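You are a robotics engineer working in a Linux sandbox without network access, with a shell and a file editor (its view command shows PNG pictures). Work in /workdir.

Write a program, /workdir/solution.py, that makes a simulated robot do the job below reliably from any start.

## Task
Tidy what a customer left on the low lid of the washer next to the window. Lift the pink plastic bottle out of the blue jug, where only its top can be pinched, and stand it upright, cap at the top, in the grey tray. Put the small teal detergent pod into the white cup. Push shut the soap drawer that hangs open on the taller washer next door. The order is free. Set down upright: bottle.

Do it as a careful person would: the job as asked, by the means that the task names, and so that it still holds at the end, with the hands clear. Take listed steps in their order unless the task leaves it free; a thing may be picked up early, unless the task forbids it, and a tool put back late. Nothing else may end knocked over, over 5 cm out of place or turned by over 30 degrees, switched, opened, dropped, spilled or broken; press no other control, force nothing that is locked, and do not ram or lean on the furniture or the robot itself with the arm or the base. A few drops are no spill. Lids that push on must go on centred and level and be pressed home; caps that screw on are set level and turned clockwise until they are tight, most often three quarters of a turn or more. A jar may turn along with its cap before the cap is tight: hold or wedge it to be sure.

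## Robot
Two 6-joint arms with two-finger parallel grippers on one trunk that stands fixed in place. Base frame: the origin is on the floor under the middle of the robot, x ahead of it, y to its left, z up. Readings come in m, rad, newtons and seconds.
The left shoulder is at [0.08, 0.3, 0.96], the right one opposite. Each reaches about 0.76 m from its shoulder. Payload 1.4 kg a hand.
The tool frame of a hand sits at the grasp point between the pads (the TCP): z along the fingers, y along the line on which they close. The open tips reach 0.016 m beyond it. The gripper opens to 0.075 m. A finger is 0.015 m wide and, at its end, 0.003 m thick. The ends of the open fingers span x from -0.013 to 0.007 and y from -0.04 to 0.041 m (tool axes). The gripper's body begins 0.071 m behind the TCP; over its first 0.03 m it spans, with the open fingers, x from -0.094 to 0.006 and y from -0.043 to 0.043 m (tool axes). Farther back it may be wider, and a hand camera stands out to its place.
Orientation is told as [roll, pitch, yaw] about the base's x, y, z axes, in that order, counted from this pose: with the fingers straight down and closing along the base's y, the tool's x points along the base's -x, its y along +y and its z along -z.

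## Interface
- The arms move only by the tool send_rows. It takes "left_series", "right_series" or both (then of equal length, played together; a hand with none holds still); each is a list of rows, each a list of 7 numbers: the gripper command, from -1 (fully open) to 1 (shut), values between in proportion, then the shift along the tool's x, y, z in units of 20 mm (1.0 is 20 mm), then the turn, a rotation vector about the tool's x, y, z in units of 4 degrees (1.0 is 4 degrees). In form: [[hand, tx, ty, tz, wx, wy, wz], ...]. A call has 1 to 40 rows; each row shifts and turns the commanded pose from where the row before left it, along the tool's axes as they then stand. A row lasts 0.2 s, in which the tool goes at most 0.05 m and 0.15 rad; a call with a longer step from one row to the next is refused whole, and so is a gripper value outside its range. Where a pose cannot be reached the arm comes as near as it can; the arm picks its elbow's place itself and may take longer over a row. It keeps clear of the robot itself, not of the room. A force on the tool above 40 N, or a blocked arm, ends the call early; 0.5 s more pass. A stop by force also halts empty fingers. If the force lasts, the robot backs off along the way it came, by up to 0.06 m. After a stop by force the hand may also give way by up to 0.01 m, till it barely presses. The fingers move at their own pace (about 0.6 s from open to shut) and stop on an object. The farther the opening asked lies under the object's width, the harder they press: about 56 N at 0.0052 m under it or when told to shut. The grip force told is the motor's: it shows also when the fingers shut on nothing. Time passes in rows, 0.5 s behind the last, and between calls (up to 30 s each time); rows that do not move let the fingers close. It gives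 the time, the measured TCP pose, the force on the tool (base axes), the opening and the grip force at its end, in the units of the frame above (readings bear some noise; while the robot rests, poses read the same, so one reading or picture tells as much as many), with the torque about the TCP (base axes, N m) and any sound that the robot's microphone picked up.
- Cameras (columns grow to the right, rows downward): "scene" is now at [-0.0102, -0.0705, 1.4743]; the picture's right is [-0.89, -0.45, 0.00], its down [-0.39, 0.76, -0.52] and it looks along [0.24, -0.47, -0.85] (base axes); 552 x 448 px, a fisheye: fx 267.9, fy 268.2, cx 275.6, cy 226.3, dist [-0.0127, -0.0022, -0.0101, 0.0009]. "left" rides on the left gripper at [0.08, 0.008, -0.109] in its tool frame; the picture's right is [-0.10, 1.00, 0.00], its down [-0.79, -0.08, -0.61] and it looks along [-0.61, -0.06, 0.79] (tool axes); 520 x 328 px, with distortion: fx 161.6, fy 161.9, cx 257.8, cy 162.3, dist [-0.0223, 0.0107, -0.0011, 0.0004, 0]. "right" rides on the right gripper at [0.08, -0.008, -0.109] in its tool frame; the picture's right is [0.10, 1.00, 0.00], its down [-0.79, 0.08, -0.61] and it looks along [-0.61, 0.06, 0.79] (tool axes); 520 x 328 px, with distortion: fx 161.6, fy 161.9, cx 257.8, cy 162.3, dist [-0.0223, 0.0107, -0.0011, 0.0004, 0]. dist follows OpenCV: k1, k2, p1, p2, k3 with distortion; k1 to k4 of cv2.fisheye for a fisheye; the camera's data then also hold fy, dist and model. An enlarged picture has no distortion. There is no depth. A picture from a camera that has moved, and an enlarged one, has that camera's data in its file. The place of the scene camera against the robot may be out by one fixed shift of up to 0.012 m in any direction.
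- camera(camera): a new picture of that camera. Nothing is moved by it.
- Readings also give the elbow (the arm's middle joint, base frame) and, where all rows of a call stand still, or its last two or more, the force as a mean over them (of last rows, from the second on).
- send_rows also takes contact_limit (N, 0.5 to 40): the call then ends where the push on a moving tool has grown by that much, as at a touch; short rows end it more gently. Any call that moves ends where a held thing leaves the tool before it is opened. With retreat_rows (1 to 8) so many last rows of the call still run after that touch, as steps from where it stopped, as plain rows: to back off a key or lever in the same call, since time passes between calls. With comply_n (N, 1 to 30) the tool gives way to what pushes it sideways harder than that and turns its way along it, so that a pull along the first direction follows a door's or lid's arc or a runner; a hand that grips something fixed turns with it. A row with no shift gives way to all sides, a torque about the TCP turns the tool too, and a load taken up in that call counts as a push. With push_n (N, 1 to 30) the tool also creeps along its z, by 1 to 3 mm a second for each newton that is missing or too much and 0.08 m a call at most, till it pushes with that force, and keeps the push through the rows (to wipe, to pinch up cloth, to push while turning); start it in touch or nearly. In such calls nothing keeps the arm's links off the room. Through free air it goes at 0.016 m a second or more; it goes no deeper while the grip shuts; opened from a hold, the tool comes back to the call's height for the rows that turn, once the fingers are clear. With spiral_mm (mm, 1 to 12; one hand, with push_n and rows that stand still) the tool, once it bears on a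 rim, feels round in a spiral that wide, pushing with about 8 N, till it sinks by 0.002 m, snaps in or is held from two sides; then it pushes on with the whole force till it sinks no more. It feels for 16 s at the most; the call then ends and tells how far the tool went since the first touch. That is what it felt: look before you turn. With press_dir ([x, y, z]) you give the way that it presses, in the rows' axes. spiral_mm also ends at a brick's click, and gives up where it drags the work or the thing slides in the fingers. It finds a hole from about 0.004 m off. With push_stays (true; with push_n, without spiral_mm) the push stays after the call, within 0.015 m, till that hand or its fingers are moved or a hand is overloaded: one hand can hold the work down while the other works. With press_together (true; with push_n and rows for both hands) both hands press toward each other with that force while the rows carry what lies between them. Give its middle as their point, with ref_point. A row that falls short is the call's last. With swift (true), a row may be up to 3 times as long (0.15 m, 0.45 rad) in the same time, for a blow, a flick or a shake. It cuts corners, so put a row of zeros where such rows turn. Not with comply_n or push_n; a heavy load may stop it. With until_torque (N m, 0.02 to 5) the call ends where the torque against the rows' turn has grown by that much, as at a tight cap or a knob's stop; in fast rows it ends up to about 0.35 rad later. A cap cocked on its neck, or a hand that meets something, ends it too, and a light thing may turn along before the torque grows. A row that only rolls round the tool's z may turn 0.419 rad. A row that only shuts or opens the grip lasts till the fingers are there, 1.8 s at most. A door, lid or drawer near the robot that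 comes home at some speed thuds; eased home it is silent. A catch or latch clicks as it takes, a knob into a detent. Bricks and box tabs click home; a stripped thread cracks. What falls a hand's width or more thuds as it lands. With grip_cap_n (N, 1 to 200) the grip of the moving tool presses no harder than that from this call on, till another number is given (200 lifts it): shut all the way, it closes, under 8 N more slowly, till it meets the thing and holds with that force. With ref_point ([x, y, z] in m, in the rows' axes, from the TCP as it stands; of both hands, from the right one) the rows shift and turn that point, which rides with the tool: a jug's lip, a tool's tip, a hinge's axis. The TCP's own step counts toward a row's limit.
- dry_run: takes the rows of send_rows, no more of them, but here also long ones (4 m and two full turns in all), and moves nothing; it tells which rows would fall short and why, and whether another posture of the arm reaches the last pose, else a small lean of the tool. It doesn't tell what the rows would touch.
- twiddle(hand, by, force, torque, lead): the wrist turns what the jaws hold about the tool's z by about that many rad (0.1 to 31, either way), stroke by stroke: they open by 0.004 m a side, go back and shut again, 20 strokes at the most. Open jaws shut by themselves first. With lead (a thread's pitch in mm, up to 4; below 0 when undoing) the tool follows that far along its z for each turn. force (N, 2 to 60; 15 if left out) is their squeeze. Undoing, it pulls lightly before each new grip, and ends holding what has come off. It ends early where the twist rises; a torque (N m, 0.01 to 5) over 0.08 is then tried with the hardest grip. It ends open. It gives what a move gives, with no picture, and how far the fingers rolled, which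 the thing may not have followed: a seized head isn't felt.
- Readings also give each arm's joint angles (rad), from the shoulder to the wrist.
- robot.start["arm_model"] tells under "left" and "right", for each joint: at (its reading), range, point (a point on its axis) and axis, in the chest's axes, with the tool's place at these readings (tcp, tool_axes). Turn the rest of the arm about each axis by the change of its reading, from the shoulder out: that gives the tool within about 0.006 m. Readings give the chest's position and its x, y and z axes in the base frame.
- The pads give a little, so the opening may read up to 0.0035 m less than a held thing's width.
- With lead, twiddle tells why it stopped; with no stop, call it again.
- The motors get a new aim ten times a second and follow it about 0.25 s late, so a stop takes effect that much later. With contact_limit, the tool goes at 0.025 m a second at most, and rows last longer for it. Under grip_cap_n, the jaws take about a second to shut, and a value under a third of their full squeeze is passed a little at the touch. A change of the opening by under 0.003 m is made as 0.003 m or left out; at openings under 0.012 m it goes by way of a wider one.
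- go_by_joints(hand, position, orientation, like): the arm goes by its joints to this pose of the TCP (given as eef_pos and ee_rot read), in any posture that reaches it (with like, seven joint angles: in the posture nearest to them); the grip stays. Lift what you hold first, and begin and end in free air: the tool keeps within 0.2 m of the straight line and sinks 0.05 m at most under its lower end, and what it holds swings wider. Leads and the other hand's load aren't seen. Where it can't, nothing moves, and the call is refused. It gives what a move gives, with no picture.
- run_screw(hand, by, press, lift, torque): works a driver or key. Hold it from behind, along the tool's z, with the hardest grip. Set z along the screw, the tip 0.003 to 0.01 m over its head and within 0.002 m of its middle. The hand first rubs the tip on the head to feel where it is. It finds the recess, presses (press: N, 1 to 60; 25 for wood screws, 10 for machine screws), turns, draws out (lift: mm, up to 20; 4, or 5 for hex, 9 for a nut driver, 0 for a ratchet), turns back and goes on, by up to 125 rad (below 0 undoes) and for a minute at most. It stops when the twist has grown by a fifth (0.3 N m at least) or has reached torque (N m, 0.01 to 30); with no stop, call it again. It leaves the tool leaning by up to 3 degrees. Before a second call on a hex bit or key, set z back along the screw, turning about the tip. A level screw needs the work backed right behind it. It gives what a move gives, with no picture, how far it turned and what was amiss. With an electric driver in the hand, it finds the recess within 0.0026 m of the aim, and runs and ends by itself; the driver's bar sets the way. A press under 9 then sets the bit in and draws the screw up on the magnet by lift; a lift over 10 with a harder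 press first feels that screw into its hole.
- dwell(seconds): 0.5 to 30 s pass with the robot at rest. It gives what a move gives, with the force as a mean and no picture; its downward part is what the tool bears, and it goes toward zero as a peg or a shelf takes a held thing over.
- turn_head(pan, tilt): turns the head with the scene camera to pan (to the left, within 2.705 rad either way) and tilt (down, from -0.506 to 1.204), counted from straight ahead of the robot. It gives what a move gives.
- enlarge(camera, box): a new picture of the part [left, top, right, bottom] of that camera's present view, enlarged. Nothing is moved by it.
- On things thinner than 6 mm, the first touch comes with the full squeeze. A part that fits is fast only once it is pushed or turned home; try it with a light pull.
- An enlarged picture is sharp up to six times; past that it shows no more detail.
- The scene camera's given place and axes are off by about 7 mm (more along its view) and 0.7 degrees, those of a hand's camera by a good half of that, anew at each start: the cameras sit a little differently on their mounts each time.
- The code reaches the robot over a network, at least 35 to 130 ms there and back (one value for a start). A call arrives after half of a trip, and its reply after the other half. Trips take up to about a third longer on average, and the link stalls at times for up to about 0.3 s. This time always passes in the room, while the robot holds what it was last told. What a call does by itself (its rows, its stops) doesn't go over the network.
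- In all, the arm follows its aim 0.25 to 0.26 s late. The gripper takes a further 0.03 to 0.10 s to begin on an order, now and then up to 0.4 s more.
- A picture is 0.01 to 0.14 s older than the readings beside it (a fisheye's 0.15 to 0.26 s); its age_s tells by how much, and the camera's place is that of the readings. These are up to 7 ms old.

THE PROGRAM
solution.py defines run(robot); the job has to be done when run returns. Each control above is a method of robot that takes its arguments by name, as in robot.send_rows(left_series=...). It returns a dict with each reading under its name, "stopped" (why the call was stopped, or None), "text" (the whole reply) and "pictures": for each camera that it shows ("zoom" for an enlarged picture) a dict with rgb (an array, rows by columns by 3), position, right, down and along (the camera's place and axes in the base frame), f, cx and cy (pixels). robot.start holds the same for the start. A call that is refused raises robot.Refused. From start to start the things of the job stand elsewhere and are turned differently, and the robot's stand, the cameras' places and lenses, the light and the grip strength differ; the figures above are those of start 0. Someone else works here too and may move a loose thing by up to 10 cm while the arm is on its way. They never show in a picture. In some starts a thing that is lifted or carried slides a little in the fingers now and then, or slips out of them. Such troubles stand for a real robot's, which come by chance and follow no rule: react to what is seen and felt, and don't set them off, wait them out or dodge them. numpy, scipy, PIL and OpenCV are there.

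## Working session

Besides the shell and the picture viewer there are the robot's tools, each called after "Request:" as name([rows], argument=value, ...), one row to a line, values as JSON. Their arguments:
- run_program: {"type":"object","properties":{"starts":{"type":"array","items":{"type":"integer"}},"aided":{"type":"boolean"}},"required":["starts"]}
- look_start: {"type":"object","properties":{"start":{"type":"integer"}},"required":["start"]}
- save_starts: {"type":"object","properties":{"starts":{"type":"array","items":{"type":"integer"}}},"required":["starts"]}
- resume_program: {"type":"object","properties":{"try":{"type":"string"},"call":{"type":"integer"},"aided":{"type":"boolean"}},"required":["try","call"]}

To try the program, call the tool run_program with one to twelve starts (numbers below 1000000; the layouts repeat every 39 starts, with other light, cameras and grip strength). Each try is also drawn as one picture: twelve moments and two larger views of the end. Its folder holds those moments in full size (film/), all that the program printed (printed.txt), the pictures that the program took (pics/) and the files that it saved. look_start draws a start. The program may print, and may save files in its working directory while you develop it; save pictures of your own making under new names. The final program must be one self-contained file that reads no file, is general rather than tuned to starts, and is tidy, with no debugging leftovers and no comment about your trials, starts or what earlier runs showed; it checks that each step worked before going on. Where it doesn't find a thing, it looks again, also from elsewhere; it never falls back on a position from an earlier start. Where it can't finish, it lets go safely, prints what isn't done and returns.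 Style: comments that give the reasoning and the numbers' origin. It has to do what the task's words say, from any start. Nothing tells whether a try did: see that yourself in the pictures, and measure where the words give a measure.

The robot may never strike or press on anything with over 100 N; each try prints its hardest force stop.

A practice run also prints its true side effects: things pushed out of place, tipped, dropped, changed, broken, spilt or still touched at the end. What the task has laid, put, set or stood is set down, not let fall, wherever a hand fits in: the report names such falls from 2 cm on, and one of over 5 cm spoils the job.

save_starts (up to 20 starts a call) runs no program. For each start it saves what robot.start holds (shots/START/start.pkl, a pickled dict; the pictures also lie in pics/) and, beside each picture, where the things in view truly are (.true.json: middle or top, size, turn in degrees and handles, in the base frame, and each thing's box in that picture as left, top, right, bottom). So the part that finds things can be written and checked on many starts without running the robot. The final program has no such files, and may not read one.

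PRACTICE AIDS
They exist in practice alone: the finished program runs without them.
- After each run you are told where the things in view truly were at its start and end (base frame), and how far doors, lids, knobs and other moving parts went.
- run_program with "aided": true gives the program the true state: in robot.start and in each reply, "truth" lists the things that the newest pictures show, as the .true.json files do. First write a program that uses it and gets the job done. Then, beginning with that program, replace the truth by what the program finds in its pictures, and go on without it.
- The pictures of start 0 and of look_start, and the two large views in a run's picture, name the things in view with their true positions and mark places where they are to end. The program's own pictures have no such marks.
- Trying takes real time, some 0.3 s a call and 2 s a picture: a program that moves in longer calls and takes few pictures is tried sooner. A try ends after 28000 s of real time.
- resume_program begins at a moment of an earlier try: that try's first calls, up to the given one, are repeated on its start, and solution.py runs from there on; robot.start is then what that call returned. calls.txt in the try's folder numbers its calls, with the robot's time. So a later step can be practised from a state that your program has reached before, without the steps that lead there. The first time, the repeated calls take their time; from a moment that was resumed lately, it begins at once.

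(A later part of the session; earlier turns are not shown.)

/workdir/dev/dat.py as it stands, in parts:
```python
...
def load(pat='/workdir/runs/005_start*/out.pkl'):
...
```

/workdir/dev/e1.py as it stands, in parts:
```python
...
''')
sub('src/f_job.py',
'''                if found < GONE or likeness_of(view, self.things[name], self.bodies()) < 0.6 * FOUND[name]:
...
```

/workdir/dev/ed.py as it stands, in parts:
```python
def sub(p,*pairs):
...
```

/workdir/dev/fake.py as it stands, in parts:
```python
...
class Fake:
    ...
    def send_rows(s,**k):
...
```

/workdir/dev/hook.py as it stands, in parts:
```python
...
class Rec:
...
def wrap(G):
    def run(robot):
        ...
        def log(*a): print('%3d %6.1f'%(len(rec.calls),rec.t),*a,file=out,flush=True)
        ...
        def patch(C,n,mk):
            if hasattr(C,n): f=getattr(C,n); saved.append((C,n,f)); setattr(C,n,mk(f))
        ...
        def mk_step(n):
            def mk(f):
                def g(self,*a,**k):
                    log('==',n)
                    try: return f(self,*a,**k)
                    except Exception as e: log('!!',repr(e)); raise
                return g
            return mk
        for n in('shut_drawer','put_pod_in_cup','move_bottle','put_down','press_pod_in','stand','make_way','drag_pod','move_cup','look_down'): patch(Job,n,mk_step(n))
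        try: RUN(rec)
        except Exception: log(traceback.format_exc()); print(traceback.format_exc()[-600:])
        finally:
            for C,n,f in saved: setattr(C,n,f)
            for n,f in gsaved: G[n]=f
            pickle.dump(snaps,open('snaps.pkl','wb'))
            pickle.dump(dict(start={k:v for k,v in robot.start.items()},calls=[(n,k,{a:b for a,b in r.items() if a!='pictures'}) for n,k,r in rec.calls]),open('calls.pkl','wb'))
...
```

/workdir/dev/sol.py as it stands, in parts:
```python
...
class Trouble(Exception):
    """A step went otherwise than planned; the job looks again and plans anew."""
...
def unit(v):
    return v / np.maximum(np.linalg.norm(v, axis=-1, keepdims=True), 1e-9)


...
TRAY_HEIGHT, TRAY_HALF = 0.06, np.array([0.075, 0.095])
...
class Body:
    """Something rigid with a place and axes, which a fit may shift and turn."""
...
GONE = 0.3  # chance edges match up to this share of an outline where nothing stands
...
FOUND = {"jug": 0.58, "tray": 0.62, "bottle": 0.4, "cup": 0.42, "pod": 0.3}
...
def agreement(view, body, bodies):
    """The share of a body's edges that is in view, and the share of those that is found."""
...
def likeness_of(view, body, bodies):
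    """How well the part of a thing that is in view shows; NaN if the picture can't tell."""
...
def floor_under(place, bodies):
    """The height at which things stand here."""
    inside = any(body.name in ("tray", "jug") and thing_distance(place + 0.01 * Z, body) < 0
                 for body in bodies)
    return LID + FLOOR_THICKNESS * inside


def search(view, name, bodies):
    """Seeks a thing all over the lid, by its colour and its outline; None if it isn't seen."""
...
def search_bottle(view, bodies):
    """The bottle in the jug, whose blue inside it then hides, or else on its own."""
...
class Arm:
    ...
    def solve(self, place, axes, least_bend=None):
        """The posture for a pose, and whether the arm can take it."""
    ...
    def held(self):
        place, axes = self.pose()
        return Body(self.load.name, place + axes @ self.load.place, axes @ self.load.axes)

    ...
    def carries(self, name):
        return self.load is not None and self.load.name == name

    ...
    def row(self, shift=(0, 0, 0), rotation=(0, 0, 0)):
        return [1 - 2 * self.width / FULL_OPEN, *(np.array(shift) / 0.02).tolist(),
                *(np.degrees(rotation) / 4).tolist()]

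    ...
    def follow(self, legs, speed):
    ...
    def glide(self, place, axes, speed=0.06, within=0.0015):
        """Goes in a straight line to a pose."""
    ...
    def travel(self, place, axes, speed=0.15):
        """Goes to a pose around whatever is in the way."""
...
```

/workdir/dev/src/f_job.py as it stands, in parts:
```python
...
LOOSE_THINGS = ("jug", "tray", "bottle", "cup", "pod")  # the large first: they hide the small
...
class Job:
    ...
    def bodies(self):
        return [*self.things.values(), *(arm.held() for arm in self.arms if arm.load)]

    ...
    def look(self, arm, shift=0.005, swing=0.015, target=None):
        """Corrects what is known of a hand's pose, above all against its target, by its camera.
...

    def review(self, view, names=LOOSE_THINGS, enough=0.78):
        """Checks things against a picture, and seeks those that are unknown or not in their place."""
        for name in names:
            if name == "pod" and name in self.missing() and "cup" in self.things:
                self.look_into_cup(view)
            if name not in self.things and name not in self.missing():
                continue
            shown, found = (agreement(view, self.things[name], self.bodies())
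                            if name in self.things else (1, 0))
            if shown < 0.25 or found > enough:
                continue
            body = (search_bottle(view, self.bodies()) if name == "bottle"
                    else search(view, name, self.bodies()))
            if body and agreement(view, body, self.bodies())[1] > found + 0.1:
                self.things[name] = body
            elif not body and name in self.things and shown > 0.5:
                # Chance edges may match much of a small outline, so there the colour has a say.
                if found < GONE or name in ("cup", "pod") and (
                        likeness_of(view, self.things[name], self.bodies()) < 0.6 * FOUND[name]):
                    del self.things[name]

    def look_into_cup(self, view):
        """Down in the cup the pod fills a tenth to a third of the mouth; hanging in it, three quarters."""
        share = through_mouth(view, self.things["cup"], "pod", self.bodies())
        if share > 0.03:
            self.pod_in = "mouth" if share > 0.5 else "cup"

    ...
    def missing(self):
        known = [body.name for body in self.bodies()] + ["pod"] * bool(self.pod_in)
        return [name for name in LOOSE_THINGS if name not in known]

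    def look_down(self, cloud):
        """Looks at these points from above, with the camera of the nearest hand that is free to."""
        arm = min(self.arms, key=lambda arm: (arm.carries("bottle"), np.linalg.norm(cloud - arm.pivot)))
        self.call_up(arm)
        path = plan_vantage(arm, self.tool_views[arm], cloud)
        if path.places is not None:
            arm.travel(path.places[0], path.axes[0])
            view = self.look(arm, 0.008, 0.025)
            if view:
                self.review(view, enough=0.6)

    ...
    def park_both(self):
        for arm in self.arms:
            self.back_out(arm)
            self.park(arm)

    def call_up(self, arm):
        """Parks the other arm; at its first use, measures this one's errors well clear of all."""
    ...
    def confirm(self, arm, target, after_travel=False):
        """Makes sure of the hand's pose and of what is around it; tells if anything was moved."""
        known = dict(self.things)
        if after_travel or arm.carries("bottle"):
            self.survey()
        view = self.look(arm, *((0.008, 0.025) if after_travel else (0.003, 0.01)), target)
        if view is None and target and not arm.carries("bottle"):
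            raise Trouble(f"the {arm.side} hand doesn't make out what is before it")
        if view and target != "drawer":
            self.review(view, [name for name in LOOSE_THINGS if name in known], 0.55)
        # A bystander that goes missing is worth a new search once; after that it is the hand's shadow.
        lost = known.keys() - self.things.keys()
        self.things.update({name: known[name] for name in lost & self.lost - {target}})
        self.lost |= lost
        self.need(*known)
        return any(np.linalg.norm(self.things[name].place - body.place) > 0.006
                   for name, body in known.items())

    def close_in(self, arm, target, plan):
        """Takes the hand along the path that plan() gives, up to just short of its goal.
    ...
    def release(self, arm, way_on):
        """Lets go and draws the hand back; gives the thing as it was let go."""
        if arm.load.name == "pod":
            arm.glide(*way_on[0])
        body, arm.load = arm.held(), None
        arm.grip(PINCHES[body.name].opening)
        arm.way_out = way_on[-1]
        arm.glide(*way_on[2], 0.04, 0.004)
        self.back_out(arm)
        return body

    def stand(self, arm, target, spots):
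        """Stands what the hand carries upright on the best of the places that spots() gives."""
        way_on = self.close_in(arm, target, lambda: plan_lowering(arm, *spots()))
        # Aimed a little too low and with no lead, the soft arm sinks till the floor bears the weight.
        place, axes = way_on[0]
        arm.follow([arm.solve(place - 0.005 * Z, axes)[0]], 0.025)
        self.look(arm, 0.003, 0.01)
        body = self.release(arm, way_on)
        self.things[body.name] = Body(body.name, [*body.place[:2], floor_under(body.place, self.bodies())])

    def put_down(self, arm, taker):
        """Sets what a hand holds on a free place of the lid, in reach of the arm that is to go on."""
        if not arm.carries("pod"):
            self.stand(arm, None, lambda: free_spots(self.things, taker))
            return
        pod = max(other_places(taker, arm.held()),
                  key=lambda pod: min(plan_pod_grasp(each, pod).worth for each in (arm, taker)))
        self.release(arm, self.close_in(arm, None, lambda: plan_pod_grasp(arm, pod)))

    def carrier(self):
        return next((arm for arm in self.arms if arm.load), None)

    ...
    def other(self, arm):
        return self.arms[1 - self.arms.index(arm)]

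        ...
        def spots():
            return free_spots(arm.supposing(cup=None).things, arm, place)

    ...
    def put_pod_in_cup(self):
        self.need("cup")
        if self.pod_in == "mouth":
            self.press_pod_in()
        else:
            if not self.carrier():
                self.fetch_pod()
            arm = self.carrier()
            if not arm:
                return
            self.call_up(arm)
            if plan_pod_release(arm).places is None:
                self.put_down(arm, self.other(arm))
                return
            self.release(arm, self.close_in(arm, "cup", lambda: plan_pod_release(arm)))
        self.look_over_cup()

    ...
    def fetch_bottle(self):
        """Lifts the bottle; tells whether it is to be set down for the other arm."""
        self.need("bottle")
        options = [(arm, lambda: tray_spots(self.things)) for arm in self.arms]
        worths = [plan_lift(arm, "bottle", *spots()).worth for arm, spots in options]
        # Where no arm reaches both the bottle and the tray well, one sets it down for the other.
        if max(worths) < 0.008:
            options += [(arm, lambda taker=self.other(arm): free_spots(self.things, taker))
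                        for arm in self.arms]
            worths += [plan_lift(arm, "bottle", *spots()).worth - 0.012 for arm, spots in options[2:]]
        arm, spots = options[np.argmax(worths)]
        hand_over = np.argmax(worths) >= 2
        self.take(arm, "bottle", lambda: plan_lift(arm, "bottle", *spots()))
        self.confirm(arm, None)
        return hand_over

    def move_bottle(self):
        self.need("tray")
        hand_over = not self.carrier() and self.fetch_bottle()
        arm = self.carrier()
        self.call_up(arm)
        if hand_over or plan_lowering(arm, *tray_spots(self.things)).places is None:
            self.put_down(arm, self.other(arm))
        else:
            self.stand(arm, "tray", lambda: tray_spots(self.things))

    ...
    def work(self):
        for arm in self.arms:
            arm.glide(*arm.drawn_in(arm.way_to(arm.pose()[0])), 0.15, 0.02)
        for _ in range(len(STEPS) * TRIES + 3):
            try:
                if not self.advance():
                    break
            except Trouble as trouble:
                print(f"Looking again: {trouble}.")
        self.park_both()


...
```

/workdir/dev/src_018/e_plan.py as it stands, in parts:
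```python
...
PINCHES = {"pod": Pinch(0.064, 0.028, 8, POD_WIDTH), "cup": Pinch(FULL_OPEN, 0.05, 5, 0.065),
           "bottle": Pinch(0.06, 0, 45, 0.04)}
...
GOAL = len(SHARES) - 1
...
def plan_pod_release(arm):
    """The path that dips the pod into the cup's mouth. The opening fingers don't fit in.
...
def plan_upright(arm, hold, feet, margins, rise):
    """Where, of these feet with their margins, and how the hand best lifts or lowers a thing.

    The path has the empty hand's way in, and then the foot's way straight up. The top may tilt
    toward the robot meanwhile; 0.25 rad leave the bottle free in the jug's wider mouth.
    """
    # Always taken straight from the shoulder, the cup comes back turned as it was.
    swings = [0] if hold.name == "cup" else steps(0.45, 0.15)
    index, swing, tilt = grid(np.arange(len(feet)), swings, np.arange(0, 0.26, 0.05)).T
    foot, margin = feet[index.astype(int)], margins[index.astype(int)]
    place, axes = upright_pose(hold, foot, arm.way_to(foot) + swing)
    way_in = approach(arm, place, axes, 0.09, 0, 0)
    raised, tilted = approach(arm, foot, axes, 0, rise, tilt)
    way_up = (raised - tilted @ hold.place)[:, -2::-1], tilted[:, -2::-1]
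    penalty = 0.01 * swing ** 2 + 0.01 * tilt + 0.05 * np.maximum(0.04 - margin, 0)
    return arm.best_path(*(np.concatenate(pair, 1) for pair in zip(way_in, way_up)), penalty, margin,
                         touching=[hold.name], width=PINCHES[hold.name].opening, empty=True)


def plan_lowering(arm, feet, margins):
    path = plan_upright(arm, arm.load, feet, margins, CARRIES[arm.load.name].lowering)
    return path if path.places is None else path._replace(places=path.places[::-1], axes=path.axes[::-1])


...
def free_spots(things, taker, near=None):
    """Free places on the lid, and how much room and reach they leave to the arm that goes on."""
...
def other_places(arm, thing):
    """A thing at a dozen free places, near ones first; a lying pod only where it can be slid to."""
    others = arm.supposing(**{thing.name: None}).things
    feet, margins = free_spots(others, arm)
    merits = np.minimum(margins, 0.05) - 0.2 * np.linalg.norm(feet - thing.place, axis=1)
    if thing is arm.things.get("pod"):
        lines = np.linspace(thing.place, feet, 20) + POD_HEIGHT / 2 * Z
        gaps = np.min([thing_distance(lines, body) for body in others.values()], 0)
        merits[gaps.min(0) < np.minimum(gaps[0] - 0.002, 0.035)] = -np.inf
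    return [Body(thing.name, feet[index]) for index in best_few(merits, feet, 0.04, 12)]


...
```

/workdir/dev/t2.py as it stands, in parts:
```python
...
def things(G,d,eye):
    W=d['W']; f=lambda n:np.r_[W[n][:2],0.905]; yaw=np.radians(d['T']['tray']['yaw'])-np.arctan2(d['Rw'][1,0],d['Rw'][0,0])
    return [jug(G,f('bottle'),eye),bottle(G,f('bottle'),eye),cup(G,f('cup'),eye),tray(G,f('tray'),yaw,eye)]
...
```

```bash
cd /workdir/dev; cat > e2.py <<'EOF'
from ed import sub
sub('src/f_job.py',
'''    def review(self, view, names=LOOSE_THINGS, enough=0.78):
        """Checks things against a picture, and seeks those that are unknown or not in their place."""''',
'''    def review(self, view, names=LOOSE_THINGS, enough=0.78, slack=0.0):
        """Checks things against a picture, and seeks those that are unknown or not in their place.

        One stays put if enough of its outline shows, or it is found within slack of that line of sight.
        """''',
('''            if name not in self.things and name not in self.missing():''','''    def look_into_cup'''),
'''            known = self.things.get(name)
            if not known and name not in self.missing():
                continue
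            shown, found = agreement(view, known, self.bodies()) if known else (1, 0)
            if shown < 0.25 or found > enough:
                continue
            body = (search_bottle(view, self.bodies()) if name == "bottle"
                    else search(view, name, self.bodies()))
            if body and agreement(view, body, self.bodies())[1] > found + 0.1:
                if not known or np.linalg.norm(
                        np.cross(body.place - known.place, unit(known.place - view.eye))) > slack:
                    self.things[name] = body
            elif known and not body and shown > 0.5:
                # Chance edges may match much of a small outline, so there the colour has a say.
                if found < GONE or (name in ("cup", "pod")
                                    and likeness_of(view, known, self.bodies()) < 0.6 * FOUND[name]):
                    del self.things[name]

''',
'''            self.review(view, [name for name in LOOSE_THINGS if name in known], 0.55)''',
'''            # Seen from low down against the window, glare and shadow shift an outline by up to 6 mm.
            self.review(view, [name for name in LOOSE_THINGS if name in known], 0.55, 0.008)''',
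'''    def put_down(self, arm, taker):
        """Sets what a hand holds on a free place of the lid, in reach of the arm that is to go on."""
''','''    def hand_over(self, arm):
        """Sets what a hand holds on a free place of the lid, in reach of the other arm."""
        taker = self.other(arm)
''',
'''self.put_down(arm, self.other(arm))''','''self.hand_over(arm)''',
'''    def carrier(self):''',
'''    def let_go(self, arm):
        """Gives a thing up: lowers it onto the freest place of the lid, with no need of a look."""
        path = plan_upright(arm, arm.load, *free_spots(self.things, arm), TRAY_HEIGHT)
        if path.places is None:
            raise Trouble(f"there is no safe place for the {arm.load.name}")
        self.parked.discard(arm.side)
        arm.travel(path.places[-1], path.axes[-1], 0.1)
        self.set_down(arm, list(zip(path.places, path.axes))[GOAL::-1])

    def carrier(self):''',
('''        way_on = self.close_in(arm, target, lambda: plan_lowering(arm, *spots()))''','''    def hand_over'''),
'''        self.set_down(arm, self.close_in(arm, target, lambda: plan_lowering(arm, *spots())))

    def set_down(self, arm, way_on):
        """Aimed a little too low and with no lead, the soft arm sinks till the floor bears the weight."""
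        place, axes = way_on[0]
        arm.follow([arm.solve(place - 0.005 * Z, axes)[0]], 0.025)
        self.look(arm, 0.003, 0.01)
        body = self.release(arm, way_on)
        self.things[body.name] = Body(body.name, [*body.place[:2], floor_under(body.place, self.bodies())])

''',
'''        hand_over = np.argmax(worths) >= 2
''','',
'''        return hand_over
''','''        return np.argmax(worths) >= len(self.arms)
''',
'''        hand_over = not self.carrier() and self.fetch_bottle()''','''        relay = not self.carrier() and self.fetch_bottle()''',
'''        if hand_over or plan''','''        if relay or plan''',
'''            self.call_up(arm)
            self.put_down(arm, arm)''','''            self.let_go(arm)''',
'''            except Trouble as trouble:
                print(f"Looking again: {trouble}.")
        self.park_both()''',
'''            except (Trouble, self.robot.Refused) as trouble:
                print(f"Looking again: {trouble}.")
        self.park_both()
        if self.carrier():
            self.let_go(self.carrier())
            self.park_both()''')
sub('src/e_plan.py','''touching=[hold.name], width=PINCHES[hold.name].opening, empty=True)''','''touching=[hold.name, "lid"], width=PINCHES[hold.name].opening, empty=True)''')
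sub('hook.py',"'put_down',","'hand_over','let_go',",
"        try: RUN(rec)",
"""        import os; log(os.getcwd())
        if os.path.exists('/workdir/dev/faults.py'):
            import faults; faults.install(G,patch,rec,log)
        try: RUN(rec)""")
EOF
python e2.py; python build.py; grep -n "set_down\|hand_over" src/f_job.py | head -20; python - <<'EOF'
import json,glob
for n in (2,5,9,13,22,27,28,34):
    f=sorted(glob.glob(f'/workdir/shots/{n}/pics/*scene*.true.json'))[0]; d=json.load(open(f)); L=d if isinstance(d,list) else d.get('things') or d
    print(n,[(t['name'].split()[-1],t['centre'][:2]) for t in L if t['name'].split()[-1] in('bottle','cup','pod','tray')])
EOF
```

```text
344:        self.set_down(arm, self.close_in(arm, target, lambda: plan_lowering(arm, *spots())))
346:    def set_down(self, arm, way_on):
354:    def hand_over(self, arm):
371:        self.set_down(arm, list(zip(path.places, path.axes))[GOAL::-1])
483:                self.hand_over(arm)
515:            self.hand_over(arm)
2 [('bottle', [0.688, -0.144]), ('tray', [0.633, 0.095]), ('pod', [0.689, -0.291]), ('cup', [0.605, -0.396])]
5 [('bottle', [0.72, -0.093]), ('tray', [0.698, 0.069]), ('pod', [0.627, -0.078]), ('cup', [0.672, -0.281])]
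9 [('bottle', [0.706, -0.13]), ('tray', [0.675, 0.064]), ('pod', [0.611, -0.241]), ('cup', [0.754, -0.371])]
13 [('bottle', [0.687, -0.116]), ('tray', [0.704, 0.079]), ('pod', [0.6, -0.189]), ('cup', [0.693, -0.394])]
22 [('bottle', [0.756, -0.194]), ('tray', [0.739, -0.024]), ('pod', [0.646, -0.346]), ('cup', [0.776, -0.379])]
27 [('bottle', [0.657, -0.333]), ('tray', [0.629, -0.079]), ('pod', [0.55, -0.439]), ('cup', [0.603, -0.545])]
28 [('bottle', [0.699, -0.238]), ('tray', [0.738, -0.062]), ('pod', [0.655, -0.346]), ('cup', [0.735, -0.413])]
34 [('bottle', [0.642, -0.209]), ('tray', [0.628, 0.019]), ('pod', [0.557, -0.189]), ('cup', [0.594, -0.411])]
```

```bash
cd /workdir/dev; cat > e3.py <<'EOF'
from ed import sub
sub('src/f_job.py',
('''        taker = self.other(arm)
''','''    def let_go'''),'''        self.stand(arm, None, lambda: free_spots(self.things, self.other(arm)))

''',
'''        if arm.load.name == "pod":
            arm.glide(*way_on[0])
''','',
'''            self.release(arm, self.close_in(arm, "cup", lambda: plan_pod_release(arm)))''',
'''            way_on = self.close_in(arm, "cup", lambda: plan_pod_release(arm))
            arm.glide(*way_on[0])
            self.release(arm, way_on)''')
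sub('src/e_plan.py','''if thing is arm.things.get("pod"):''','''if thing.name == "pod":''','a lying pod only','the pod only')
EOF
python e3.py; cat > faults.py <<'EOF'
"""dev only: injects faults to exercise the recovery code"""
import numpy as np
KEY={2:[.688,-.144],5:[.72,-.093],9:[.706,-.13],13:[.687,-.116],22:[.756,-.194],27:[.657,-.333],28:[.699,-.238],34:[.642,-.209]}
def install(G,patch,rec,log):
    L=[k for k,v in KEY.items() if np.allclose(v,rec.T['bottle']['centre'][:2],atol=.0015)]
    if not L: return
    L=L[0]; Job,Arm=G['Job'],G['Arm']; st={'n':0}
    def slip(name,nth):
        def mk(f):
            def g(self,*a,**k):
                f(self,*a,**k)
                if self.carries(name):
                    st['n']+=1
                    if st['n']==nth:
                        log('FAULT slip',name,self.held().place)
                        rec.send_rows(**{self.side+'_series':[[-0.4,0,0,0,0,0,0]]}); rec.send_rows(**{self.side+'_series':[self.row()]})
            return g
        patch(Arm,'glide',mk)
    def block(name):
        def mk(f):
            def g(self,arm,target,plan):
                if arm.carries(name): self.tried[name]=G['TRIES']; raise G['Trouble']('injected')
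                return f(self,arm,target,plan)
            return g
        patch(Job,'close_in',mk)
    if L==2: slip('pod',2)
    if L==5: slip('pod',4)
    if L==9: slip('bottle',2)
    if L==13: slip('bottle',5)
    if L==22: slip('bottle',4)
    if L==27: block('bottle'); block('pod')
    if L==28:
        def mk(f):
            def g(self):
                f(self)
                if not st['n']: st['n']=1; self.pod_in='mouth'; log('FAULT mouth')
            return g
        patch(Job,'look_over_cup',mk)
    if L==34:
        def mk(f):
            def g(self):
                r=f(self); st['n']+=1; return r or st['n']==1
            return g
        patch(Job,'fetch_bottle',mk)
EOF
python build.py dev; OMP_NUM_THREADS=1 python -W ignore fake.py 2 8 | cut -c1-170
```

```text
 2 123s  53 calls cpu  5 low 0.024 left close_in          tilt  3 podtilt 40; slant 9 h 0.25 roll -1.8; None; 
 8 172s  89 calls cpu 12 low 0.025 right close_in bottle  tilt  6 cup [ 1. -7.]; podtilt 40; slant 13 h 0.27 roll -1.8; cup [-1.  7.]; None; 
```

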